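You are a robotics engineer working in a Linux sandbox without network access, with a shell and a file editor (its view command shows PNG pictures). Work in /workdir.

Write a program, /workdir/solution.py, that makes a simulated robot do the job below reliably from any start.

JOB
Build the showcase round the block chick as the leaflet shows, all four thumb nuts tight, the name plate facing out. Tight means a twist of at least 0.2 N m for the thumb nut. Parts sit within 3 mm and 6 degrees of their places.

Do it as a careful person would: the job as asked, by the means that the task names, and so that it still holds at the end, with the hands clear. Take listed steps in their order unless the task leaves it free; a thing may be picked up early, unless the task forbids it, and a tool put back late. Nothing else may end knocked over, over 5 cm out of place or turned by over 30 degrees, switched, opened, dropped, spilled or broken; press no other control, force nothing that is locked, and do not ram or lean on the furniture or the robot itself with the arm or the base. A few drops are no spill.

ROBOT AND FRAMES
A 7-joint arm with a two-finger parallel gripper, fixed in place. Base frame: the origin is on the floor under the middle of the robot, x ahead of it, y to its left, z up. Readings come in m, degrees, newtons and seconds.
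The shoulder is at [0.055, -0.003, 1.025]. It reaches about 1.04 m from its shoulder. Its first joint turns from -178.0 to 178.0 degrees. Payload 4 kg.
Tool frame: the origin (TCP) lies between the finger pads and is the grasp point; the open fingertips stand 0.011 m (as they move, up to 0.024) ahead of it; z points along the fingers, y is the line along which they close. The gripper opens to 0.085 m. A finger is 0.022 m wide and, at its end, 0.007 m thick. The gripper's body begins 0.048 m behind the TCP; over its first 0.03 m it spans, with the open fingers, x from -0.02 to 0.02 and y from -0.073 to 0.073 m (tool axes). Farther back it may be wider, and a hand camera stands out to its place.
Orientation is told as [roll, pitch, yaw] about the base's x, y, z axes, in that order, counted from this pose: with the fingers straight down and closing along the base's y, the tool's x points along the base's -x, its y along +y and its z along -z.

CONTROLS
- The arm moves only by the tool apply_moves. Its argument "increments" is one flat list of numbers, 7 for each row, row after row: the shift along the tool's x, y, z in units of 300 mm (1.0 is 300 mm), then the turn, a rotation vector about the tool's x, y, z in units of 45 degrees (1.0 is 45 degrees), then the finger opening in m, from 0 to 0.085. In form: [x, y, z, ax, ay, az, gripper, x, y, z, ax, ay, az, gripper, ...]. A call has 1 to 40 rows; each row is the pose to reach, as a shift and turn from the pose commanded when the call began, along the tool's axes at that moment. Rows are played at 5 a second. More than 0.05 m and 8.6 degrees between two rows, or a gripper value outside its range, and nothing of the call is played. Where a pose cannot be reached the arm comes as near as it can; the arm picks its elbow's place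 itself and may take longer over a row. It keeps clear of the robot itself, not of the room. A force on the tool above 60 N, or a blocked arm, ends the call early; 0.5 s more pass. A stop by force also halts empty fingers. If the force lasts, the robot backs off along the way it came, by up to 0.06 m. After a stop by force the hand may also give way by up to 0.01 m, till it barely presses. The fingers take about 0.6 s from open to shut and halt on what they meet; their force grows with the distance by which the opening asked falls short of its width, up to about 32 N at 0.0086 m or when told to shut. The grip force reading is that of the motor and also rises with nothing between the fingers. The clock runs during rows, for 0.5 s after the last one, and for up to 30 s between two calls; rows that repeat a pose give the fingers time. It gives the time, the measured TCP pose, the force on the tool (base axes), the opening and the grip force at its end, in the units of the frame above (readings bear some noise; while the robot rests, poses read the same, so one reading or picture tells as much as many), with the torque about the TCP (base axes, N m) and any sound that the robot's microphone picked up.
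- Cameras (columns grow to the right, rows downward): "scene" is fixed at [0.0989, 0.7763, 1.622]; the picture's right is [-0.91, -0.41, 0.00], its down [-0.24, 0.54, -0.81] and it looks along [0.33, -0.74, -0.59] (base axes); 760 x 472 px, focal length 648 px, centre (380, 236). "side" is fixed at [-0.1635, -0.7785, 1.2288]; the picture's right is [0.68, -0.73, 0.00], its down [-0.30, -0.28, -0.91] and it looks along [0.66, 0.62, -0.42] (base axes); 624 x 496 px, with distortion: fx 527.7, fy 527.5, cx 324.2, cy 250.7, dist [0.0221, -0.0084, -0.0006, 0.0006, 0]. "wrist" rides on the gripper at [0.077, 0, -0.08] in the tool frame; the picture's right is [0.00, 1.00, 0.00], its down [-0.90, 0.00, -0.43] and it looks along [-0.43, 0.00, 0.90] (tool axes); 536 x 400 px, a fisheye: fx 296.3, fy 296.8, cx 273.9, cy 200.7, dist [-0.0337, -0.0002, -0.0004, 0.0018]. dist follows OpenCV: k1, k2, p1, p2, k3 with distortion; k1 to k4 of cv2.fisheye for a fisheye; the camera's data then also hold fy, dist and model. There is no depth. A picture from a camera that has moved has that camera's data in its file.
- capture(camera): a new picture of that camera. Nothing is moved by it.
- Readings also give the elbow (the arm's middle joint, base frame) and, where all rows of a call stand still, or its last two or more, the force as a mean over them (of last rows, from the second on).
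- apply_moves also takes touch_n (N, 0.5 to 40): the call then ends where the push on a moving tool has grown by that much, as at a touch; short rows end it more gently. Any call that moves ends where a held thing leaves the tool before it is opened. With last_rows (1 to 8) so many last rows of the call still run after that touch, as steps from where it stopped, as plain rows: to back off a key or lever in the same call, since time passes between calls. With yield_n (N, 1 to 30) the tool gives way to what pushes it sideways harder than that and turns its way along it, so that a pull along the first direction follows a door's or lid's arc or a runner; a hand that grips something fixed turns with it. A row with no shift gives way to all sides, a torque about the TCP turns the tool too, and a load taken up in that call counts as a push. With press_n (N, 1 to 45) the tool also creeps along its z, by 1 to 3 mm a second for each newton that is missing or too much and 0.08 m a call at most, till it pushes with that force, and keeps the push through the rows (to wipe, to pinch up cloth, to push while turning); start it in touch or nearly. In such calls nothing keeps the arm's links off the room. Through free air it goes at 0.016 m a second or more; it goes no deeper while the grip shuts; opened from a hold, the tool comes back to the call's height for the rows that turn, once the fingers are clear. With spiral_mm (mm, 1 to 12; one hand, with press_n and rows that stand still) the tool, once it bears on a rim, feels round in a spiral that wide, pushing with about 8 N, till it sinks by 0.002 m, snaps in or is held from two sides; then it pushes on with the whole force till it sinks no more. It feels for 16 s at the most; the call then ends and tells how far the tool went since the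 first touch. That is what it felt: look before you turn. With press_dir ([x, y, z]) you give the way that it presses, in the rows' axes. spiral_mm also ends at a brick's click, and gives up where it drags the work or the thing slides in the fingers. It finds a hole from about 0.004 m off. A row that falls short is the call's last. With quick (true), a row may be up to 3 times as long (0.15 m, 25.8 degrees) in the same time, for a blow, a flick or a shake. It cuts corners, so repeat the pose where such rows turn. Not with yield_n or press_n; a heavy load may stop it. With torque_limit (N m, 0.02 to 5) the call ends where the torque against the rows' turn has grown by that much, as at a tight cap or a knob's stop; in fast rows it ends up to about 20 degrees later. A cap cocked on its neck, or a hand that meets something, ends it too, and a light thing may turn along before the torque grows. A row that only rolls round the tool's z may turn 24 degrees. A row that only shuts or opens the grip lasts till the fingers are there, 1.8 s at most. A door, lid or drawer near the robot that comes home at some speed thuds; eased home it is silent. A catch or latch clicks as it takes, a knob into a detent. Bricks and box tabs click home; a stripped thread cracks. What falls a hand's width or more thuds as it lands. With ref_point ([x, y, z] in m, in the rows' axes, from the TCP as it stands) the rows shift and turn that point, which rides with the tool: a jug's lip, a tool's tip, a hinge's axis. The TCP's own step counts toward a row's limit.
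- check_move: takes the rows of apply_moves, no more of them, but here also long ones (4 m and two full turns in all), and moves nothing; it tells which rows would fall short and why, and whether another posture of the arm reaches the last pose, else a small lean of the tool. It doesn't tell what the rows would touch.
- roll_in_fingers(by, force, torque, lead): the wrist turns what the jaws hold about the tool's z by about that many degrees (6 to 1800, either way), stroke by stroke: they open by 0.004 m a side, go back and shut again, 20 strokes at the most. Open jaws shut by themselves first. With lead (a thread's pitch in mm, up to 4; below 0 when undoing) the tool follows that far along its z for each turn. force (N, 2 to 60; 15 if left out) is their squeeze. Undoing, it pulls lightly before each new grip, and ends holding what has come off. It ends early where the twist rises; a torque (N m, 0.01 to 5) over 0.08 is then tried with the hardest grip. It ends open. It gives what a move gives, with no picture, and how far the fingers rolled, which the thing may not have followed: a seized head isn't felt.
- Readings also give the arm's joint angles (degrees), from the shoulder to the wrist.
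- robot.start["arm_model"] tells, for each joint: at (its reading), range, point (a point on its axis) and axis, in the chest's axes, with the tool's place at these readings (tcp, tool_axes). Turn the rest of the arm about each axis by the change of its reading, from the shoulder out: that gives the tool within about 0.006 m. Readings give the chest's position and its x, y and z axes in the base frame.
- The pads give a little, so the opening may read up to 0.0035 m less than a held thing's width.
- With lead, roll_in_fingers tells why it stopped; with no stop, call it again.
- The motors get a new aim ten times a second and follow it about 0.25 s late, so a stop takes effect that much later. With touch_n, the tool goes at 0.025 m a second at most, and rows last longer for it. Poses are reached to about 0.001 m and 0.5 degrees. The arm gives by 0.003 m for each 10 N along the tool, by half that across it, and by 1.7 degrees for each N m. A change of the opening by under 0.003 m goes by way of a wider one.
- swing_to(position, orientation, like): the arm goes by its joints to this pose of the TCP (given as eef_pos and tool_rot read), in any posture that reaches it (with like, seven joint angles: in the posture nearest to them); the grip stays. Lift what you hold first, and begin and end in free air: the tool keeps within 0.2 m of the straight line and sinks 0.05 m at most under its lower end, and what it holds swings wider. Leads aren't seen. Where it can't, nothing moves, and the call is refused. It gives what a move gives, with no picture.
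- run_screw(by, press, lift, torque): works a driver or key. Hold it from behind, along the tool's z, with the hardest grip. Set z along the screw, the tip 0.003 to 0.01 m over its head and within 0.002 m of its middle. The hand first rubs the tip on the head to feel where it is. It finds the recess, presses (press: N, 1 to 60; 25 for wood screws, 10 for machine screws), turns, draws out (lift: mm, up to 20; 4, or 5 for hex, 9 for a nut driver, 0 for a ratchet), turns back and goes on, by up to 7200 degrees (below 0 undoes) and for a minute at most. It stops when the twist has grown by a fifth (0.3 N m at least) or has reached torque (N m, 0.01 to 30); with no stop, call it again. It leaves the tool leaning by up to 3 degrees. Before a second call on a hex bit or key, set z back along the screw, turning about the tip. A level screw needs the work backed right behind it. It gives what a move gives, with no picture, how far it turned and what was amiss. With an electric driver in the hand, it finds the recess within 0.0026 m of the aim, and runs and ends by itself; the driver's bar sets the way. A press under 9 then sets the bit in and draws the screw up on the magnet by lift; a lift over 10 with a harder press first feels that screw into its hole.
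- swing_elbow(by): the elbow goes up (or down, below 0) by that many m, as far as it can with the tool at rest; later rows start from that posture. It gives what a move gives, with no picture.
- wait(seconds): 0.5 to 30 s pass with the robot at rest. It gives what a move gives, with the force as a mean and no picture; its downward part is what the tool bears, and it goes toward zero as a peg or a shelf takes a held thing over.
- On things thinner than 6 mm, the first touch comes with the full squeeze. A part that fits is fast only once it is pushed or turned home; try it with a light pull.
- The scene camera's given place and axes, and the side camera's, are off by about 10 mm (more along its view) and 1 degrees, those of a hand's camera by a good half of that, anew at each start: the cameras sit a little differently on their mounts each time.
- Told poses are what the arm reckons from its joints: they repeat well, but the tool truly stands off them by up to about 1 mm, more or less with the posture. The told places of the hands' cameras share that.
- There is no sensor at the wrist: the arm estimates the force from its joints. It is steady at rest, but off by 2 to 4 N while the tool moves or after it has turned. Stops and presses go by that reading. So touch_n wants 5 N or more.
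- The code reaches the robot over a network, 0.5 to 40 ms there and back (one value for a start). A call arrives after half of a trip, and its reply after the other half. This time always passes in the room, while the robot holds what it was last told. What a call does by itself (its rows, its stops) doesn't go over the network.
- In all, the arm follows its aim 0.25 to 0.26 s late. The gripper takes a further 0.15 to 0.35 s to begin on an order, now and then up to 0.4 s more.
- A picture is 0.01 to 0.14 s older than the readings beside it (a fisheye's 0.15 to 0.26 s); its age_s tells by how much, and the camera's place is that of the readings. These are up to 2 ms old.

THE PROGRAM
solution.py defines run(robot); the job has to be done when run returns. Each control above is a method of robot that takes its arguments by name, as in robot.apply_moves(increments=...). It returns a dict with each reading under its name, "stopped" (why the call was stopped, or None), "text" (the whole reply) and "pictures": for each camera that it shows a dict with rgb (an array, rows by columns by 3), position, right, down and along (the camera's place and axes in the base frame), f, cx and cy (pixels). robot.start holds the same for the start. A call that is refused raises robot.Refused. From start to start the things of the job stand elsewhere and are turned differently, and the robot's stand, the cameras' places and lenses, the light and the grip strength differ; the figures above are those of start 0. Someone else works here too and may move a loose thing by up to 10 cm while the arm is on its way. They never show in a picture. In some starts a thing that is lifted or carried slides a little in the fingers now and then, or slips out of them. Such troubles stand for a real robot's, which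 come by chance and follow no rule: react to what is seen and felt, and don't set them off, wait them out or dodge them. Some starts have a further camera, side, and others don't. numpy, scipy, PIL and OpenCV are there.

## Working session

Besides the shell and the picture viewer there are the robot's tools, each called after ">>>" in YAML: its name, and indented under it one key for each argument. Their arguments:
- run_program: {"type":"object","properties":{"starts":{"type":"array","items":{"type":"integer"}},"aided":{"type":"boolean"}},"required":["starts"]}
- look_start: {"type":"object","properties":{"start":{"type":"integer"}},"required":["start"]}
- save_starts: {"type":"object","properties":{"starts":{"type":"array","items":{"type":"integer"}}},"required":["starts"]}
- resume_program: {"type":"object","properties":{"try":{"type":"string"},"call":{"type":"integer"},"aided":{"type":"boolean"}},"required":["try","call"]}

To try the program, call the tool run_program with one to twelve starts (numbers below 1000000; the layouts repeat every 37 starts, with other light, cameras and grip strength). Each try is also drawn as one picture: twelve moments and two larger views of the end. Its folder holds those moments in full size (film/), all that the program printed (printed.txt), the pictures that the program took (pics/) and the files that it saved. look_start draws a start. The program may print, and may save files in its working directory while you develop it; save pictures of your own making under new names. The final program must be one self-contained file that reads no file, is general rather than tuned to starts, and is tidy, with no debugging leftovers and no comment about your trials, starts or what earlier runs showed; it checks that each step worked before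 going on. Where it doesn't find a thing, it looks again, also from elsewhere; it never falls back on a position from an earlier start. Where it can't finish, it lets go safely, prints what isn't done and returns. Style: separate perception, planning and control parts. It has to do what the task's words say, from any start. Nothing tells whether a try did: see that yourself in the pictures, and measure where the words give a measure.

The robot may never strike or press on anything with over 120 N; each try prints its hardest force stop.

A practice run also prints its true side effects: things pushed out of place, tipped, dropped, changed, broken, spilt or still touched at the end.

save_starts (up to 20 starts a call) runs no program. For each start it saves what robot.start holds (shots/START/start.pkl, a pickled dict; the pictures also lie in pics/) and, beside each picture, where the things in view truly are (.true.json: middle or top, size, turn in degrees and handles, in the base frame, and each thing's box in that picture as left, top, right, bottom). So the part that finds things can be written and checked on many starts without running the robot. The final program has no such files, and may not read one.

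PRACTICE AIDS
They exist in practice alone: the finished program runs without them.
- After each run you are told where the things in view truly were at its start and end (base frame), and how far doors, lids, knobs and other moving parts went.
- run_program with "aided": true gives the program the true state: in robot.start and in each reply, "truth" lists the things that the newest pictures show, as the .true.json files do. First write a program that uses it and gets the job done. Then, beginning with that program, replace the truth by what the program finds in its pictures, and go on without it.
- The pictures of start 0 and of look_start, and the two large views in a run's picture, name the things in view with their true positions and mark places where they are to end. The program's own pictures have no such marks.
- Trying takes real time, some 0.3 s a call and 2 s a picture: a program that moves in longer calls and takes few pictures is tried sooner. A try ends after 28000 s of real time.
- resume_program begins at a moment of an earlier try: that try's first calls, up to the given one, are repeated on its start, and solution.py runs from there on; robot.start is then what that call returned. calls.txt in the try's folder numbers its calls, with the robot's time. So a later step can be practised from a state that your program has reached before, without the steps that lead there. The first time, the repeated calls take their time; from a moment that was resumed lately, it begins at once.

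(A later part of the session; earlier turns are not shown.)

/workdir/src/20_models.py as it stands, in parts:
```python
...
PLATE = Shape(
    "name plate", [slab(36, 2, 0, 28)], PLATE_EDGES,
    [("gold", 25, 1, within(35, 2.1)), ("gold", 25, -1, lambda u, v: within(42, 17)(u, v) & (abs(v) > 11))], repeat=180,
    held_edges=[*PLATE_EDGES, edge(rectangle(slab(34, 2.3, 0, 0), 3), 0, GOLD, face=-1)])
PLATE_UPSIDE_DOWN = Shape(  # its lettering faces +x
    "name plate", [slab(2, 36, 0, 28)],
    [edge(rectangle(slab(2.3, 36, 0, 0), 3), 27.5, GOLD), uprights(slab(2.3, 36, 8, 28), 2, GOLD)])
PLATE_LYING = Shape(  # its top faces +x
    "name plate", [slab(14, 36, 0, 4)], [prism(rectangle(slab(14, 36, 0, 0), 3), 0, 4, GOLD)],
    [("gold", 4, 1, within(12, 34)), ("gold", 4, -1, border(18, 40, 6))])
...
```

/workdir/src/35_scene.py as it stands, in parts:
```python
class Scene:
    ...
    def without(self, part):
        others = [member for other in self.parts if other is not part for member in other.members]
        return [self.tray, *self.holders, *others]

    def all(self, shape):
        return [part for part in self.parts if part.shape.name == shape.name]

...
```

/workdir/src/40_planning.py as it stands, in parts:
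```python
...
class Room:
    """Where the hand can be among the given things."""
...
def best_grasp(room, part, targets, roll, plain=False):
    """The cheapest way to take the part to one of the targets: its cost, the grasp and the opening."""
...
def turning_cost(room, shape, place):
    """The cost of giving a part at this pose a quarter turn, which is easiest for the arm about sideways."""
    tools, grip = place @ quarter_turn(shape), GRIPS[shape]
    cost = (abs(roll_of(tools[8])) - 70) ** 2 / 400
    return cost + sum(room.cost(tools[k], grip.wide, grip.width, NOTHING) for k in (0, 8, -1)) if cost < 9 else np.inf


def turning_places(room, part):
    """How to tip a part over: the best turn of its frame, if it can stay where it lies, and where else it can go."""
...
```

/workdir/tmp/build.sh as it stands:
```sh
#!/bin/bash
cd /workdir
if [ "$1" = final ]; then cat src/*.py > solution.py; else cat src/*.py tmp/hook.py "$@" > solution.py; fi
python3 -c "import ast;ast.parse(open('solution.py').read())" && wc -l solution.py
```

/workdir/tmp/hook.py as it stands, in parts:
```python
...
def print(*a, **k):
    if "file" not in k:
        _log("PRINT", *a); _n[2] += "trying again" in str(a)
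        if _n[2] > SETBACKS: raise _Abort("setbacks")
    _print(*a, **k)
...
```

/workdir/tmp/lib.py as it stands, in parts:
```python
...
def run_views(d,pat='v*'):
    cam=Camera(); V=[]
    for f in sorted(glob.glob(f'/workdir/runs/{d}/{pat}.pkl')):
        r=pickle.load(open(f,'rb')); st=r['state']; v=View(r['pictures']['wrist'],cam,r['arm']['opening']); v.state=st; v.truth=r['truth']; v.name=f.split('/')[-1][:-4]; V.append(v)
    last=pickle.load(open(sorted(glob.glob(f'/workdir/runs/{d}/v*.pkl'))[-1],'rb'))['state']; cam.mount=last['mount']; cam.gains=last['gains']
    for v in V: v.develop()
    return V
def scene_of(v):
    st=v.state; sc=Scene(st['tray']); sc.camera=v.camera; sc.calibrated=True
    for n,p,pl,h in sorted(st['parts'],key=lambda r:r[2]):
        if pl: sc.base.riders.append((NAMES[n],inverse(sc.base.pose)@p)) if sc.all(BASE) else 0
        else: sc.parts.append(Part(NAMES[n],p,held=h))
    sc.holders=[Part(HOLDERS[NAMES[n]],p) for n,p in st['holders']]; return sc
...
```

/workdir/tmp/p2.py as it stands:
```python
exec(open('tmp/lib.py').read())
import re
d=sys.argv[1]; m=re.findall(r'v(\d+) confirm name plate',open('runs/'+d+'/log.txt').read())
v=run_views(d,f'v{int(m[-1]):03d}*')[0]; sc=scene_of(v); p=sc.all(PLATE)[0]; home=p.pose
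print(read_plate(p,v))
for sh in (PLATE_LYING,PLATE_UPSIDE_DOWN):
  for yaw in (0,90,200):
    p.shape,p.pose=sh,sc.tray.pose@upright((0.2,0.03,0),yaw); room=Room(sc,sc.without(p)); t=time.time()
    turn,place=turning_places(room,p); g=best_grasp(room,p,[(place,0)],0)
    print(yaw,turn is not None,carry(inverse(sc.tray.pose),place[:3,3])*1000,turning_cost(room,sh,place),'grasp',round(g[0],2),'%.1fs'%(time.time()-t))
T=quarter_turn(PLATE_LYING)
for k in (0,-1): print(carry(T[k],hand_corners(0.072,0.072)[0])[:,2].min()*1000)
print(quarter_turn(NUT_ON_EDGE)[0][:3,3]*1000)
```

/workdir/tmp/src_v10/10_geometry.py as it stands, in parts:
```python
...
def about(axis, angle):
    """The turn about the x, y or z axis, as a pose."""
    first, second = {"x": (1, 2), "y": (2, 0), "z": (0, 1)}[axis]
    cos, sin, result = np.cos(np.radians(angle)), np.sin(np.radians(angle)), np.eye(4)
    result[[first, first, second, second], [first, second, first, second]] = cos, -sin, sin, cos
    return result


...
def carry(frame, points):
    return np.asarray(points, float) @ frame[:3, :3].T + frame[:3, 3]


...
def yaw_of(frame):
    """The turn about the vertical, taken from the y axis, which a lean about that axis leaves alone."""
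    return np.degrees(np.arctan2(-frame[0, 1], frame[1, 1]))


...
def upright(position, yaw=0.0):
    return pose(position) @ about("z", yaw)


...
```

```bash
cd /workdir && diff -U1 -r tmp/src_v10 src | grep -v '^diff\|^---\|^+++\|^@@' | cut -c1-135
```

```text
     normals = np.pad(circle(1, count=24)[1], ((0, 0), (0, 1)))
-    return np.vstack([samples(radius * normals[::2] + z * UP, np.roll(normals, 1, 0)[::2], normals[1::2], mix) for z in heights])
+    faces = np.roll(normals, 1, 0)[::2], normals[1::2]
+    return np.vstack([samples(radius * normals[::2] + z * UP, *faces, mix) for z in heights])
 
 
-    pattern: rows (colour, height, weight, region). repeat: the turn after which it looks the same (0 if round).
-    held_edges: those that show in the hand, if they differ. agreement: the least share of its edges that a true find has.
-    fallen_edges: those that show however it lies. patches: its colour then, and how many pixels wide that is at most.
+    pattern: rows (colour, height, weight, region).
+    repeat: the turn after which it looks the same (0 if round).
+    held_edges, fallen_edges: those that show in the hand, and those that show however it lies, if they differ.
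+    agreement: the least share of its edges that a true find has.
+    patches: its colour when it has fallen, and how many pixels wide that is at most.
     marks: a colour and the points of its surface that have it; they tell its front from its other sides.
         self.edges = np.vstack([np.zeros((0, 14)), *edges])
-        self.held_edges, self.fallen_edges = (np.vstack(edges) if edges else self.edges for edges in (held_edges, fallen_edges))
+        self.held_edges = np.vstack(held_edges) if held_edges else self.edges
+        self.fallen_edges = np.vstack(fallen_edges) if fallen_edges else self.edges
         self.skin = np.vstack([skin(solid) for solid in solids])
     "bearing", [disc(21, 0, 10)],
-    [edge(circle(21, count=48), 10, BRIGHT, crease=True), edge(circle(5.1, count=16), 10, BRIGHT, crease=True, hole=True)],
+    [edge(circle(21, count=48), 10, BRIGHT, crease=True),
+     edge(circle(5.1, count=16), 10, BRIGHT, crease=True, hole=True)],
     [("white", 10, 1, annulus(7, 19)), ("white", 10, -1, annulus(24, 30)), ("blue", 0, 0.3, annulus(24, 30))], repeat=0)
 
-POST_TOP = [edge(fourfold([(3.7, -10.2), (10.2, -10.2), (10.2, -3.7), (5.8, -3.7), (5.8, 3.7)], 2), 100, BRIGHT, crease=True),
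+POST_PROFILE = fourfold([(3.7, -10.2), (10.2, -10.2), (10.2, -3.7), (5.8, -3.7), (5.8, 3.7)], 2)
+POST_TOP = [edge(POST_PROFILE, 100, BRIGHT, crease=True),
             edge(rectangle(slab(3.2, 3.2, 0, 0), 2.5), 100, BRIGHT, crease=True, hole=True)]
-POST_RAILS = [np.vstack(rows) for rows in zip(sides((-9, -6, 6, 9), (-11, 11), (0, 1)), sides((-11, 11), (-9, -6, 6, 9), (1, 0)))]
+POST_RAILS = [np.vstack(rows) for rows in zip(sides((-9, -6, 6, 9), (-11, 11), (0, 1)),
+                                              sides((-11, 11), (-9, -6, 6, 9), (1, 0)))]
 POST = Shape(
     patches=("green", 11))
-PANE_RIM = Shape("rim", [slab(64, 4.5, z - 3, z + 3) for z in (0, 95)] + [box(x - 3, x + 3, -4.5, 4.5, 0, 95) for x in (-61, 61)])
+PANE_RIM = Shape(
+    "rim", [slab(64, 4.5, z - 3, z + 3) for z in (0, 95)] + [box(x - 3, x + 3, -4.5, 4.5, 0, 95) for x in (-61, 61)])
 
     "lid", [slab(82, 82, 0, 8.5), disc(13.5, 8.5, 24), disc(16, 24, 32)],
-    [prism(rectangle(slab(82, 82, 0, 0), 8), 0, 8.5, WARM), edge(rectangle(slab(54, 54, 0, 0), 8), 8.5, WARM, crease=True, hole=True),
-     edge(circle(16), 32, GOLD)],
-    [("brown", 8, 1, border(57, 57, 23)), ("brown", 8, -0.5, border(38, 38, 13)), ("brown", 8, -0.5, border(85, 85, 10))],
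-    repeat=90)
+    [prism(rectangle(slab(82, 82, 0, 0), 8), 0, 8.5, WARM),
+     edge(rectangle(slab(54, 54, 0, 0), 8), 8.5, WARM, crease=True, hole=True), edge(circle(16), 32, GOLD)],
+    [("brown", 8, 1, border(57, 57, 23)), ("brown", 8, -0.5, border(38, 38, 13)),
+     ("brown", 8, -0.5, border(85, 85, 10))], repeat=90)
 
     + [box(-8, -4, -6, 6, 7, 19)],
-    [tipped(edges, 14) for edges in (prism(circle(12.2, count=48), -4.75, 5, GOLD), edge(circle(6.5), -8.25, GOLD, face=-1),
-                                     ribs(12.4, (-3, -1, 1, 3), GOLD))],
+    [tipped(prism(circle(12.2, count=48), -4.75, 5, GOLD), 14), tipped(edge(circle(6.5), -8.25, GOLD, face=-1), 14),
+     tipped(ribs(12.4, (-3, -1, 1, 3), GOLD), 14)],
     NUT_PATTERN, agreement=0.45, one_colour=True)
         (-11, 11, inner, pad + 8, root - 18, tip), (-11, 11, inner, pad + 13, root - 38, tip - 18),
-        (-14, 14, inner + 2, pad + 31, root - 58, tip - 38), (-20, 20, inner + 2, max(pad + 31, 64), -98, min(tip - 56, -40)),
-        (-20, 20, 0, 45, -330, -48), (-38, 38, 0, 42, -330, -98), (-54, 0, 0, 24, -330, -80), (60, 104, 0, 22, -330, -78),
-        (0, 60, 0, 22, -330, -98), (-42, 92, 0, 46, -330, -133)]) * MM
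+        (-14, 14, inner + 2, pad + 31, root - 58, tip - 38),
+        (-20, 20, inner + 2, max(pad + 31, 64), -98, min(tip - 56, -40)),
+        (-20, 20, 0, 45, -330, -48), (-38, 38, 0, 42, -330, -98), (-54, 0, 0, 24, -330, -80),
+        (60, 104, 0, 22, -330, -78), (0, 60, 0, 22, -330, -98), (-42, 92, 0, 46, -330, -133)]) * MM
 
         self.quality, self.edges_seen = 0.0, 0
-        self.home, self.pinches = place, []  # where it last stood, and the tool poses that were tried on it after a fall
+        self.home = place  # where it last stood
+        self.pinches = []  # the tool poses that were tried on it after a fall
 
     def colour(self, name):
-        """How well each pixel has the named colour, from 0 to 1. A channel that is overexposed is taken to be the brightest."""
+        """How well each pixel has the named colour, from 0 to 1. An overexposed channel counts as the brightest."""
         if name not in self.colours:
             rgb, clipped = self.image[..., :3], self.clipped
-            red, green, blue = cv2.split(cv2.GaussianBlur(rgb + clipped * (rgb.max(2, keepdims=True) - rgb), (0, 0), 0.6))
+            restored = rgb + clipped * (rgb.max(2, keepdims=True) - rgb)
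+            red, green, blue = cv2.split(cv2.GaussianBlur(restored, (0, 0), 0.6))
             total = red + green + blue + 20
                 * ramp(yellowness, -0.03, -0.01) * ramp(total, 460, 580),
-                "green": lambda: ramp(abs(redness + 0.095), 0.078, 0.05) * ramp(yellowness, -0.03, -0.005) * ramp(total, 250, 330),
+                "green": lambda: ramp(abs(redness + 0.095), 0.078, 0.05)
+                * ramp(yellowness, -0.03, -0.005) * ramp(total, 250, 330),
             }[name]().astype(np.float32)
 
+def shows(view, place, parts=()):
+    return unhidden(view, place[None, :3, 3], parts)[0]
+
+
 def near_views(views, place, parts=()):
     """The pictures that show a place from near by, the nearest first."""
-    views = [view for view in views if distance(view.frame, place) < 0.42 and unhidden(view, place[None, :3, 3], parts)[0]]
+    views = [view for view in views if distance(view.frame, place) < 0.42 and shows(view, place, parts)]
     return sorted(views, key=lambda view: distance(view.frame, place))
     first, second = (np.sum(sight * edges[:, k:k + 3], 1) / np.linalg.norm(sight, axis=1) for k in (3, 6))
-    shows = (first * second < 0) | ((first > 0) & (edges[:, 13] > 0))
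-    edges = edges[shows & (np.hypot(first, second) > (0.05 if part.held else 0.25))]
+    outlined = (first * second < 0) | ((first > 0) & (edges[:, 13] > 0))
+    edges = edges[outlined & (np.hypot(first, second) > (0.05 if part.held else 0.25))]
     if len(edges) and part.shape.one_colour:
     points = carry(part.pose, np.array(points) * MM)
-    values = np.concatenate([sample(view.colour(colour), view.project(points))[unhidden(view, points, [part])] for view in views])
+    values = np.concatenate([sample(view.colour(colour), view.project(points))[unhidden(view, points, [part])]
+                             for view in views])
     return values.sum() / (len(values) + 1)
                 row = np.zeros((len(points), len(spread) + 2))
-                row[:, 6 * p:6 * p + 6] = np.hstack([slopes @ axes, np.cross(points - parts[p].position, slopes) @ axes])
+                levers = points - parts[p].position
+                row[:, 6 * p:6 * p + 6] = np.hstack([slopes @ axes, np.cross(levers, slopes) @ axes])
                 row[:, -9:-3] = -np.hstack([slopes @ eye_axes, np.cross(points - eye, slopes) @ eye_axes])
         for view in views:
-            patches, free = cv2.morphologyEx(view.colour(colour), cv2.MORPH_TOPHAT, np.ones((width, width))), view.free.copy()
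+            patches = cv2.morphologyEx(view.colour(colour), cv2.MORPH_TOPHAT, np.ones((width, width)))
+            free = view.free.copy()
             for pixel in view.project(known).astype(int).tolist():
         lowest = np.min(axes[..., 2] @ (self.shape.corners - middle).T, 1) + middles[:, 2]
-        return np.sum(weights * contrast, 1) / np.sqrt(weights.sum(1) + 1) * ramp(lowest, -0.01, 0) * ramp(lowest, 0.07, 0.04)
+        rests = ramp(lowest, -0.01, 0) * ramp(lowest, 0.07, 0.04)
+        return np.sum(weights * contrast, 1) / np.sqrt(weights.sum(1) + 1) * rests
 
     def without(self, part):
-        return [self.tray, *self.holders, *(member for other in self.parts if other is not part for member in other.members)]
+        others = [member for other in self.parts if other is not part for member in other.members]
+        return [self.tray, *self.holders, *others]
 
         """The height of what a small part rests on at this point: the build or the ground."""
-        tops = [thing.position[2] + solid[5] for base in self.all(BASE) for thing in base.members for solid in thing.shape.solids
+        tops = [thing.position[2] + solid[5]
+                for base in self.all(BASE) for thing in base.members for solid in thing.shape.solids
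                 if min(solid[1:4:2] - solid[0:4:2]) > 0.04 and covers(solid, carry(inverse(thing.pose), point))]
             middle, underside = carry(inverse(other.pose), part.middle), part.position[2] - other.position[2]
-            if any(covers(solid, middle, 5 * MM) and (underside < solid[5] - 5 * MM or other.shape not in (BASE, LID, TURNTABLE))
+            can_bear = other.shape in (BASE, LID, TURNTABLE)
+            if any(covers(solid, middle, 5 * MM) and (underside < solid[5] - 5 * MM or not can_bear)
                    for solid in other.shape.solids):
         middle = pose(shape.height / 2 * UP)
-        views = [view for view in views if shape.radius > 0.07 or unhidden(view, (starts[0] @ middle)[None, :3, 3], [])[0]] or views
+        views = [view for view in views if shape.radius > 0.07 or shows(view, starts[0] @ middle)] or views
         flat = max((tried(upright([*place[:2, 3], self.floor(place[:3, 3])], yaw_of(place)), FLAT, (6, 4, 2.5, 2))
             return flat
-        tips = [np.eye(4)] + [about(axis, sign * (30 if shape.radius < 0.04 else 10)) for axis in "xy" for sign in (-1, 1)]
+        angle = 30 if shape.radius < 0.04 else 10
+        tips = [np.eye(4)] + [about(axis, sign * angle) for axis in "xy" for sign in (-1, 1)]
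         starts = [flat.pose @ about("z", turn) @ middle @ tip @ inverse(middle)
         tipped.fallen = shape is CHICK and tilt_of(tipped.pose) > 50
-        return tipped if (tilt_of(tipped.pose) > 5 or not flat.recognised) and merit_tipped(tipped) > merit(flat) + 0.04 else flat
+        plausible = tilt_of(tipped.pose) > 5 or not flat.recognised
+        return tipped if plausible and merit_tipped(tipped) > merit(flat) + 0.04 else flat
 
                 if np.mean([hole_shows(nut, view) for view in near]) < 0.5 or tilt_of(nut.pose) > 60:
-                    nut, other = self.settle(NUT, [place], near), max(map(on_edge, range(0, 360, 30)), key=lambda trial: trial.quality
+                    nut = self.settle(NUT, [place], near)
+                    other = max(map(on_edge, range(0, 360, 30)), key=lambda trial: trial.quality)
                     nut = other if other.quality > nut.quality + 0.1 or tilt_of(nut.pose) > 60 else nut
         if thorough:
-            tips = [about("z", turn) @ about("x", 22) @ about("z", spin - turn) for turn in range(0, 360, 45) for spin in (0, 45)]
-            tops = [place for _, place in self.chart(views).matches(shape, 8) if shape is POST and not self.taken(Part(shape, place))]
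+            tips = [about("z", turn) @ about("x", 22) @ about("z", spin - turn)
+                    for turn in range(0, 360, 45) for spin in (0, 45)]
+            tops = [place for _, place in self.chart(views).matches(shape, 8)
+                    if shape is POST and not self.taken(Part(shape, place))]
             starts += [pivoted(place, tip, shape.height * UP) for place in tops[:1] for tip in tips]
-            starts += Volume(views, self.tray.pose, shape, [each for part in self.parts for each in part.members]).matches(6)
+            known = [member for part in self.parts for member in part.members]
+            starts += Volume(views, self.tray.pose, shape, known).matches(6)
         if not starts:
 def read_plate(plate, view):
-    """Whether the side of the name plate that is taken for its front has the title at the top; if not, its pose is corrected."""
+    """Whether the name plate's supposed front has the title at the top; if not, its pose is corrected."""
     on_its_head = pivoted(plate.pose, about("y", 180), PLATE.height / 2 * UP)
 NOTHING = np.zeros((0, 3))
-PAD = np.array([(x, 0, z) for x in np.arange(-10.5, 11) for z in np.arange(-35.5, 0)]) * MM  # each square mm, from the tip
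+# Each square millimetre of a finger's pad, from its tip.
+PAD = np.array([(x, 0, z) for x in np.arange(-10.5, 11) for z in np.arange(-35.5, 0)]) * MM
 
     (POST, [Seat(POSTS[k][1], 116, [ROD_TIPS[k]]) for k in range(4)]),
-    (PANE, [Seat((*np.add(ROD_PLACES[k], ROD_PLACES[k - 1]) / 2, 22), 96, [POSTS[k], POSTS[k - 1]], 90 * (k + 1)) for k in range(4)]),
+    (PANE, [Seat((*np.add(ROD_PLACES[k], ROD_PLACES[k - 1]) / 2, 22), 96, [POSTS[k], POSTS[k - 1]], 90 * (k + 1))
+            for k in range(4)]),
     (LID, [Seat((0, 0, 118), 16, ROD_TIPS, leeway=2)]),
         if cell not in self.patches:
-            self.patches[cell] = self.points[np.linalg.norm(self.points[:, :2] - np.multiply(cell, 0.04), axis=1) < 0.21]
+            gaps = np.linalg.norm(self.points[:, :2] - np.multiply(cell, 0.04), axis=1)
+            self.patches[cell] = self.points[gaps < 0.21]
         return self.patches[cell]
         intrusion = np.max(behind - LEAFLET_FOOT - height / np.tan(np.radians(LEAFLET_SLOPE)))
-        return 4 * (ramp(fingers, 7 * MM, MM) ** 2 + ramp(body, 16 * MM, 2 * MM) ** 2 + (max(0, intrusion + 0.01) / 0.03) ** 2)
+        by_leaflet = max(0, intrusion + 0.01) / 0.03
+        return 4 * (ramp(fingers, 7 * MM, MM) ** 2 + ramp(body, 16 * MM, 2 * MM) ** 2 + by_leaflet ** 2)
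 
         for k in np.argsort(-worth):
-            if len(chosen) < count and room[k] > 0.01 and all(np.linalg.norm(spots[k] - spot) > apart for spot in chosen):
-                chosen += [spots[k]] * bool(in_reach(tool_pose(spots[k] + 0.03 * UP, 0)))
+            alone = all(np.linalg.norm(spots[k] - spot) > apart for spot in chosen)
+            if len(chosen) < count and room[k] > 0.01 and alone and in_reach(tool_pose(spots[k] + 0.03 * UP, 0)):
+                chosen.append(spots[k])
         return chosen
             if grip.shape is PLATE and rise:
-                cost += max(room.crowding(raised(tool, beside_lid), grip.width, grip.width) for beside_lid in (0.07, 0.08))
+                beside_lid = [raised(tool, height) for height in (0.07, 0.08)]
+                cost += max(room.crowding(each, grip.width, grip.width) for each in beside_lid)
             if cost < best[0]:
 
-    Gives the price, the tool's pose in the part's frame before and after the part has come round to the pads, and the opening.
+    Gives the price, the grasps before and after the part has come round to the pads, and the opening.
     """
     after = backed(crossing, lead - depth * (1 + 1 / np.cos(slant)) / 2)
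-    area = min(np.sum(inside(shape.solids, carry(after, PAD + (0, side * (grip.width / 2 - 0.7 * MM), lead)))) for side in (-1, 1))
+    pads = [carry(after, PAD + (0, side * (grip.width / 2 - 0.7 * MM), lead)) for side in (-1, 1)]
+    area = min(np.sum(inside(shape.solids, pad)) for pad in pads)
     price = 7 * ramp(area, 440, 100) ** 2 + 0.1 * abs(askew) if area > 100 else np.inf
 def best_pinch(scene, part, targets, steepest):
-    """The cheapest way found to take a fallen part to one of the targets, with a lean of at most steepest; None if there is none.
+    """The cheapest way found to take a fallen part to one of the targets, leaning by steepest at most, or None.
 
         yield room.cost(tool, opening, grip.width, load_of(shape, before))
-        yield from (0.3 * everything.crowding(raised(stand_off(tool), rise), opening, opening) for rise in (0, 0.03, 0.06))
+        for rise in (0, 0.03, 0.06):
+            yield 0.3 * everything.crowding(raised(stand_off(tool), rise), opening, opening)
         yield best_placing(room, grip, after, targets, roll_of(tool))[0]
     """Free places at which a post can lie along the tray."""
-    yaw, lying = yaw_of(room.scene.tray.pose), pose(POST.solids[0, 1] * UP) @ about("y", 90) @ pose(-POST.height / 2 * UP)
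-    return [(upright(spot, yaw + turn) @ lying, 0) for spot in room.free_spots(post, yaw, POST.height) for turn in (0, 180)]
+    lying = pose(POST.solids[0, 1] * UP) @ about("y", 90) @ pose(-POST.height / 2 * UP)
+    yaw = yaw_of(room.scene.tray.pose)
+    spots = room.free_spots(post, yaw, POST.height)
+    return [(upright(spot, yaw + turn) @ lying, 0) for spot in spots for turn in (0, 180)]
 
 def turning_places(room, part):
-    """The best turn of a part's frame for tipping it where it lies, or None if it had better be moved; and where to."""
+    """How to tip a part over: the best turn of its frame, if it can stay where it lies, and where else it can go."""
     shape, scene = part.shape, room.scene
-    places = [upright(spot, yaw) for spot in room.free_spots(part, count=24, apart=0.05) for yaw in range(0, 360, 20)]
-    there = [max(turning_cost(room, shape, place @ about("z", error)) for error in (-8, 8)) + 3 * distance(place, part.pose)
-             for place in places]
+    spots = room.free_spots(part, count=24, apart=0.05)
+    places = [upright(spot, yaw) for spot in spots for yaw in range(0, 360, 20)]
+    there = [max(turning_cost(room, shape, place @ about("z", error)) for error in (-8, 8))
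+             + 3 * distance(place, part.pose) for place in places]
     here = [turning_cost(room, shape, footing(scene, part) @ turn) for turn in turns_of(shape)]
-    stay = min(here) < min(there) + 4 and not scene.on_rim(part) and (shape in NUTS or scene.lies_flat(part))
-    return turns_of(shape)[np.argmin(here)] if stay else None, places[np.argmin(there)]
+    least = min(there, default=np.inf)
+    stay = min(here) < least + 4 and not scene.on_rim(part) and (shape in NUTS or scene.lies_flat(part))
+    targets = [(places[np.argmin(there)], 0)] if least < np.inf else []
+    return turns_of(shape)[np.argmin(here)] if stay else None, targets
 
 def way_to_top(place, start, goal):
-    """Tool poses by which slack fingers get from one grasp of a standing pane to another: first up, then along its top."""
+    """Tool poses by which slack fingers get from one grasp of a standing pane to another: up, then along its top."""
     lead = tip_lead(GRIPS[PANE].width)
         if all(thing.shape in (NUT, BEARING, CHICK) for thing in in_the_way):
-            span = max(np.linalg.norm(wrist_of(tool_pose(carry(place, np.array([x, y, 165]) * MM), 0))) for x, y in ROD_PLACES)
+            rods = carry(place, np.array([(x, y, 165) for x, y in ROD_PLACES]) * MM)
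+            span = max(np.linalg.norm(wrist_of(tool_pose(rod, 0))) for rod in rods)
             cost = 1.5 * len(in_the_way) + (0.5 + length / 60) * (length > 0) + (max(0, span - 0.69) / 0.016) ** 2
         self.reply, self.opening = reply, reply["opening"]
-        self.tool = pose(reply["eef_pos"], Rotation.from_euler("xyz", reply["tool_rot"], degrees=True).as_matrix()) @ DOWN
+        turn = Rotation.from_euler("xyz", reply["tool_rot"], degrees=True)
+        self.tool = pose(reply["eef_pos"], turn.as_matrix()) @ DOWN
         arrived = aim is not None and not reply["stopped"] and distance(aim, self.tool) < 2.5 * MM
         """Plays rows of a shift, a turn and an opening; False if something stopped them."""
-        increments = [float(value) for shift, turn, grip in rows for value in (*np.divide(shift, 0.3), *np.divide(turn, 45), grip)]
+        increments = [float(value) for shift, turn, grip in rows
+                      for value in (*np.divide(shift, 0.3), *np.divide(turn, 45), grip)]
         self.take(self.robot.apply_moves(increments=increments, **options), aim)
         while poses:
-            poses = [place for start, goal in zip([self.command, *poses], poses) for place in steps(start, goal, 0.049, 8.5)]
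+            legs = zip([self.command, *poses], poses)
+            poses = [place for start, goal in legs for place in steps(start, goal, 0.049, 8.5)]
             turns = [turn_between(self.command, place) for place in poses[:40]]
             count = next((k for k, turn in enumerate(turns) if k and np.linalg.norm(turn) > 170), len(turns))
-            rows = [(carry(inverse(self.command), place[:3, 3]), turn, self.grip) for place, turn in zip(poses[:count], turns)]
+            shifts = [carry(inverse(self.command), place[:3, 3]) for place in poses[:count]]
+            rows = [(shift, turn, self.grip) for shift, turn in zip(shifts, turns)]
             if not self.send(rows, poses[count - 1], **options):
         """Goes to a goal by way of the arm's usual posture, if there is a way."""
-        start, over = (reaching(raised(room.over(tool, self.load), SWING_HEIGHT), foot_of(self.load)) for tool in (self.tool, goal))
+        start, over = (reaching(raised(room.over(tool, self.load), SWING_HEIGHT), foot_of(self.load))
+                       for tool in (self.tool, goal))
         self.move(start)
             rows = [((0, 0, 0), (0, 0, 0), regrip), *rows, (*rows[-1][:2], self.grip)]
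-        return self.send(rows if sink or regrip else rows[1:], backed(self.command, -sink) @ about("z", angle), **options)
+        aim = backed(self.command, -sink) @ about("z", angle)
+        return self.send(rows if sink or regrip else rows[1:], aim, **options)
 
         """Presses the held part down while feeling round for the opening."""
-        self.send([((0, 0, 0), (0, 0, 0), self.grip)] * 2, None, press_n=9, spiral_mm=3, press_dir=(-self.command[2, :3]).tolist())
+        down = (-self.command[2, :3]).tolist()
+        self.send([((0, 0, 0), (0, 0, 0), self.grip)] * 2, None, press_n=9, spiral_mm=3, press_dir=down)
 
 # Where the camera looks in the tray's frame (m), the hand's heading against the tray, and its lean.
-SURVEY = [(-0.24, 0, 0, 15), (0.08, -0.03, 0, -15), (0.3, 0, -10, 10), (0.3, -0.04, -90, 15), (0.1, -0.04, -90, 15),
-          (-0.1, -0.04, -90, 10), (-0.3, -0.04, -90, 15), (-0.28, 0, -160, 5), (-0.04, 0, -180, -15), (0.2, 0, -180, 20)]
+SURVEY = [(-0.24, 0, 0, 15), (0.08, -0.03, 0, -15), (0.3, 0, -10, 10),
+          (0.3, -0.04, -90, 15), (0.1, -0.04, -90, 15), (-0.1, -0.04, -90, 10), (-0.3, -0.04, -90, 15),
+          (-0.28, 0, -160, 5), (-0.04, 0, -180, -15), (0.2, 0, -180, 20)]
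 # Where a part that stands on the rim of its seat is tried next (mm).
         with suppress(OutOfReach):
-            arm.travel(room, room.over(viewpoint(target, heading, lean, height), arm.load), None if arm.part else WIDEST)
+            tool = room.over(viewpoint(target, heading, lean, height), arm.load)
+            arm.travel(room, tool, None if arm.part else WIDEST)
         return self.look()
         heading, turn = yaw_of(self.arm.tool), -np.sign(self.arm.roll + 0.1)
-        return (self.view_from(target, heading + turn * angle, lean, height) for angle, lean in ((0, 20), (45, -5), (90, 10)))
+        for angle, lean in ((0, 20), (45, -5), (90, 10)):
+            yield self.view_from(target, heading + turn * angle, lean, height)
 
         tray = self.scene.tray.pose
-        stations = [(carry(tray, (u + shift, v + shift, 0)), yaw_of(tray) + heading, lean, 0.31) for u, v, heading, lean in SURVEY]
+        stations = [(carry(tray, (u + shift, v + shift, 0)), yaw_of(tray) + heading, lean, 0.31)
+                    for u, v, heading, lean in SURVEY]
         ends = [abs(roll_of(viewpoint(*stations[k])) - self.arm.roll) for k in (0, -1)]
         scene, last_seen = self.scene, part.position
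-        views = list(self.views_round(np.array([*part.position[:2], scene.tray.position[2]]), 0.33 if part.riders else 0.27))
+        on_mat = np.array([*last_seen[:2], scene.tray.position[2]])
+        views = list(self.views_round(on_mat, 0.33 if part.riders else 0.27))
         for shift in (0, 0.03, None):
     def approach(self, part, grasp, opening):
-        """Takes the hand to just short of a grasp, and gives a picture from there that shows the part as it is known."""
+        """Takes the hand to just short of a grasp, and gives a picture from there that shows the part as expected."""
         if grasp is None:
     def regrip(self, pane, target):
-        """Stands the held pane on the mat, where slack fingers keep it upright, and takes it anew by the middle of its top."""
+        """Stands the held pane on the mat between slack fingers, and takes it anew by the middle of its top."""
         arm, slack = self.arm, GRIPS[PANE].width + 5 * MM
         """Brings a nut or the name plate a quarter turn nearer to upright, or else to where there is room for that."""
-        arm, (turn, place) = self.arm, turning_places(self.room(part), part)
+        arm, (turn, targets) = self.arm, turning_places(self.room(part), part)
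+        if turn is None and not targets:
+            raise Setback("there is no room to tip it over")
         if turn is None:
-            self.relocate(part, [(place, 0)])
+            self.relocate(part, targets)
         else:
     def fetch(self, part, seat):
-        """Takes the part for its seat. A fallen one is first stood up, a small one that lies awkwardly moved to a free spot."""
+        """Takes the part for its seat. A fallen one is first stood up, a small one that lies awkwardly is moved."""
         scene = self.scene
             self.sink(place, -2 * MM, 4 * MM, 10, 3 * MM)
-        elif self.sink(place, -2 * MM, 2 * MM, 6 if part.shape in (NUT, LID) else 8, min(2 * MM, home)) > home and part.shape is PLATE
-            arm.seek()
+        else:
+            height = self.sink(place, -2 * MM, 2 * MM, 6 if part.shape in (NUT, LID) else 8, min(2 * MM, home))
+            if height > home and part.shape is PLATE:
+                arm.seek()
         return part.position[2] - place[2, 3] < home and not turned()
     def run_down(self, place, turned):
-        """Spins the nut down its rod with a light grip, in long strokes, and tightens it; False if it doesn't get tight."""
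+        """Spins the nut down its rod with a light grip, and tightens it; False if it doesn't get tight."""
         arm, grip = self.arm, GRIPS[NUT]
     def tighten(self, slack):
-        """Twists the nut till several strokes have met enough torque. They are short, as the reading drifts in long ones."""
+        """Twists the nut till several strokes have met enough torque; short ones, in which the reading holds steady."""
         stops = 0
     def persist(self, part, action):
-        """Tries an action on a part till it works. After a setback it sets down what it can, and looks for what is lost."""
+        """Tries an action on a part till it works. After a setback it sets down its load and seeks what is lost."""
         for self.setbacks in range(TRIES):
         room, grasps = self.room(base), [grip.grasp(heading, *grip.styles[0][2:]) for heading in grip.headings]
-        costs = [room.cost(base.pose @ grasp, 0.03, grip.width, NOTHING) + abs(roll_of(base.pose @ grasp) - arm.roll) / 300
-                 for grasp in grasps]
+        tools = [base.pose @ grasp for grasp in grasps]
+        costs = [room.cost(tool, 0.03, grip.width, NOTHING) + abs(roll_of(tool) - arm.roll) / 300 for tool in tools]
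         self.grasp(base, grasps[np.argmin(costs)], 0.03)
         for shape, seats in LEAFLET:
-            for seat in sorted(seats, key=lambda seat: -np.linalg.norm(carry(self.scene.base.pose, seat.local[:3, 3]) - SHOULDER)):
+            base = self.scene.base.pose
+            for seat in sorted(seats, key=lambda seat: -np.linalg.norm(carry(base, seat.local[:3, 3]) - SHOULDER)):
                 part = min(self.scene.all(shape), key=lambda part: np.linalg.norm(part.position - SHOULDER))
         builder.build()
-    except (Unfinished, Setback, robot.Refused) as trouble:
+    except Exception as trouble:  # whatever stops the job, the hand has to let go safely
         print(f"Stopped: {trouble}.")
```

```bash
cd /workdir && tmp/build.sh final && cp -r src tmp/src_v11 && cp solution.py tmp/solution_final_a.py && OMP_NUM_THREADS=1 timeout 200 python3 tmp/p2.py 031_start17 2>&1 | tail -3; grep -n "open(\|pickle\|_log\|truth" solution.py
```

```text
2325 solution.py
  File "<string>", line 1502, in best_grasp
  File "<string>", line 1472, in best_placing
ValueError: matmul: Input operand 1 has a mismatch in its core dimension 0, with gufunc signature (n?,k),(k,m?)->(n?,m?) (size 4 is different from 0)
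```

```bash
cd /workdir && sed -i 's/turn,place=turning_places(room,p); g=/turn,T=turning_places(room,p); place=T[0][0] if T else p.pose; g=/' tmp/p2.py && OMP_NUM_THREADS=1 timeout 300 python3 tmp/p2.py 031_start17 2>&1 | tail -10
```

```text
True
0 False [200.  30.   0.] inf grasp 3.41 0.2s
90 False [200.  30.   0.] inf grasp inf 0.2s
200 False [200.  30.   0.] inf grasp inf 0.2s
0 False [200.  30.   0.] inf grasp 0.2 0.1s
90 False [200.  30.   0.] inf grasp inf 0.1s
200 False [200.  30.   0.] inf grasp 0.13 0.1s
1.1999999999999962
1.1999999999999926
[18.49  0.   24.44]
```

```bash
cd /workdir && for s in 17 126 148 2; do echo == $s; grep -E "DROP|FOUND|TIP OVER|RELOCATE|RESULT" runs/031_start$s/log.txt | cut -c1-100 | grep -v FOUND| head -12; done
```

```text
== 17
  54.2 c28 DROP name plate 6 [ 583.2 -205.7  899.7] y-82.2 t0.2
  81.9 c46 RESULT stood up
  91.3 c54 DROP name plate 6 [ 582.7 -208.7  899.7] y-82.1 t0.2
 128.7 c75 RESULT in
== 126
  57.5 c28 DROP name plate 6 [704.3 223.2 897.3] y-45.0 t0.2
  63.1 c34 TIP OVER plate_lying [740.6 227.4 762.6] y44.5 t94.1
  63.1 c34 RELOCATE name plate
 123.5 c65 RESULT stood up
 133.1 c73 DROP name plate 7 [657.4  36.5 896.5] y154.8 t0.2
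 177.9 c97 RESULT in
== 148
  60.0 c29 DROP name plate 12 [ 537.  -315.7  898.8] y-37.7 t0.2
  89.3 c47 RESULT stood up
  98.7 c55 DROP name plate 6 [ 542.6 -322.4  899. ] y-45.6 t0.3
 138.9 c77 RESULT in
== 2
  62.9 c29 DROP name plate 7 [ 584.5 -248.2  899.8] y-74.0 t0.3
 311.4 c201 RESULT stood up
 340.3 c218 RESULT in
```

```bash
cd /workdir && cat > tmp/p3.py <<'EOF'
exec(open('tmp/lib.py').read())
import re
for s in (200,201,202,203,204,205,206,207,208,209,211):
    d=f'030_start{s}'; m=re.findall(r'v(\d+) confirm name plate',open('runs/'+d+'/log.txt').read())
    v=run_views(d,f'v{int(m[-1]):03d}*')[0]; sc=scene_of(v); p=sc.all(PLATE)[0]; out=[]
    for sh in (PLATE_LYING,PLATE_UPSIDE_DOWN):
        for yaw in (0,90,200):
            p.shape,p.pose=sh,upright(p.position+carry(about('z',yaw_of(sc.tray.pose)),(0,-0.07,0)) if not out else p.position,yaw); room=Room(sc,sc.without(p))
            turn,T=turning_places(room,p)
            out.append(f"{'here' if turn is not None else '-'}/{turning_cost(room,sh,T[0][0]) if T else np.inf:.1f}/{best_grasp(room,p,T,0)[0]:.1f}")
    print(s,out)
EOF
OMP_NUM_THREADS=1 timeout 500 python3 tmp/p3.py; grep -E "TIP OVER|FOUND|RELOC|SET DOWN|GRASP|PRINT|READ" runs/031_start126/log.txt | cut -c1-130 | head -20;  grep -E "FOUND|PRINT|READ" runs/031_start2/log.txt | cut -c1-130 | head -20
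```

```text
200 ['-/inf/inf', '-/inf/inf', '-/inf/inf', '-/inf/inf', '-/inf/inf', '-/inf/inf']
201 ['-/0.5/0.3', '-/0.5/0.9', '-/0.5/1.0', '-/0.6/0.3', '-/0.6/0.9', '-/0.6/1.0']
202 ['-/0.3/1.4', '-/0.3/0.7', '-/0.3/0.6', '-/0.1/1.7', '-/0.1/0.6', '-/0.1/0.7']
203 ['-/0.2/1.5', '-/0.2/0.6', '-/0.2/1.3', '-/0.1/1.8', '-/0.1/0.6', '-/0.1/1.4']
204 ['-/0.5/0.5', '-/0.5/1.3', '-/0.5/1.4', '-/0.4/0.5', '-/0.4/1.4', '-/0.4/1.6']
205 ['-/0.1/0.4', '-/0.1/1.0', '-/0.1/0.4', '-/0.1/0.4', '-/0.1/1.0', '-/0.1/0.4']
206 ['-/0.1/0.4', '-/0.1/1.0', '-/0.1/0.5', '-/0.1/0.4', '-/0.1/1.0', '-/0.1/0.5']
207 ['-/0.0/1.6', '-/0.0/0.6', '-/0.0/1.4', '-/0.1/1.9', '-/0.1/0.6', '-/0.1/1.5']
208 ['-/0.3/0.4', '-/0.3/1.0', '-/0.3/1.1', '-/0.4/0.4', '-/0.4/1.0', '-/0.4/1.1']
209 ['-/0.3/0.4', '-/0.3/1.1', '-/0.3/1.3', '-/0.0/0.5', '-/0.0/1.2', '-/0.0/1.4']
211 ['-/0.0/0.4', '-/0.0/1.0', '-/0.0/0.3', '-/0.1/0.4', '-/0.1/1.0', '-/0.1/0.3']
  49.0 c22   v11 READ 0.18 0.06 True plate
  49.0 c22 GRASP name plate lean 10 at [-0.  -1.1 27.6] open 85
  57.5 c28 PRINT name plate: forced; trying again
  63.1 c34 FOUND False name plate [740.6 227.4 762.6] y44.5 t94.1 plate_lying ERR[-1.8 -2.  -0.5] dy89.5
  63.1 c34 TIP OVER plate_lying [740.6 227.4 762.6] y44.5 t94.1
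  63.1 c34 RELOCATE name plate
  63.1 c34 GRASP name plate lean 0 at [ 0.  -0.  16.1] open 81
  75.3 c39 SET DOWN
  95.5 c50 FOUND False name plate [668.4  23.  747.9] y-10.7 t0.0 plate ERR[-1.6  0.  -1.1] dy-0.7
 102.4 c52   v21 READ 0.02 0.01 False plate
 109.6 c55   v22 READ 0.19 0.01 True plate
 109.6 c55 GRASP name plate lean 10 at [-0.  -1.1 27.6] open 85
 115.6 c60 SET DOWN
 124.5 c67   v25 READ 0.18 0.01 True plate
 124.5 c67 GRASP name plate lean 10 at [-0.  -1.1 27.6] open 85
 133.1 c73 PRINT name plate: forced; trying again
 138.8 c79 FOUND False name plate [669.2  26.9 747.9] y-8.0 t0.0 plate ERR[-2.8 -1.1 -1.1] dy-0.0
 147.8 c81   v30 READ 0.02 0.01 False plate
 155.0 c84   v31 READ 0.19 0.01 True plate
 155.0 c84 GRASP name plate lean 10 at [-0.  -1.1 27.6] open 85
  53.8 c23   v11 READ 0.25 0.11 True plate
  62.9 c29 PRINT name plate: forced; trying again
  69.4 c35 FOUND False name plate [ 584.6 -265.1  749.9] y-90.4 t0.0 plate ERR[-0.4  0.9  0.9] dy-0.4
  76.5 c37   v16 READ 0.25 0.11 True plate
 113.7 c65 PRINT name plate: it doesn't go into the rack; trying again
 146.0 c88 PRINT name plate: it doesn't go into the rack; trying again
 164.4 c101 FOUND False name plate [ 584.8 -265.   749.9] y-89.4 t0.0 plate ERR[-0.2  1.   0.9] dy0.6
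 171.0 c103   v25 READ 0.25 0.10 True plate
 208.1 c131 PRINT name plate: it doesn't go into the rack; trying again
 223.0 c142 FOUND False name plate [ 584.9 -265.1  749.9] y-89.2 t0.0 plate ERR[-0.1  0.9  0.9] dy-0.2
 229.8 c144   v32 READ 0.25 0.10 True plate
 267.3 c172 PRINT name plate: it doesn't go into the rack; trying again
 282.5 c183 FOUND False name plate [ 584.9 -264.   749.9] y-88.8 t0.0 plate ERR[-0.1  1.   0.9] dy0.2
 289.2 c185   v39 READ 0.26 0.10 True plate
 312.4 c203   v42 READ 0.25 0.09 True plate
```

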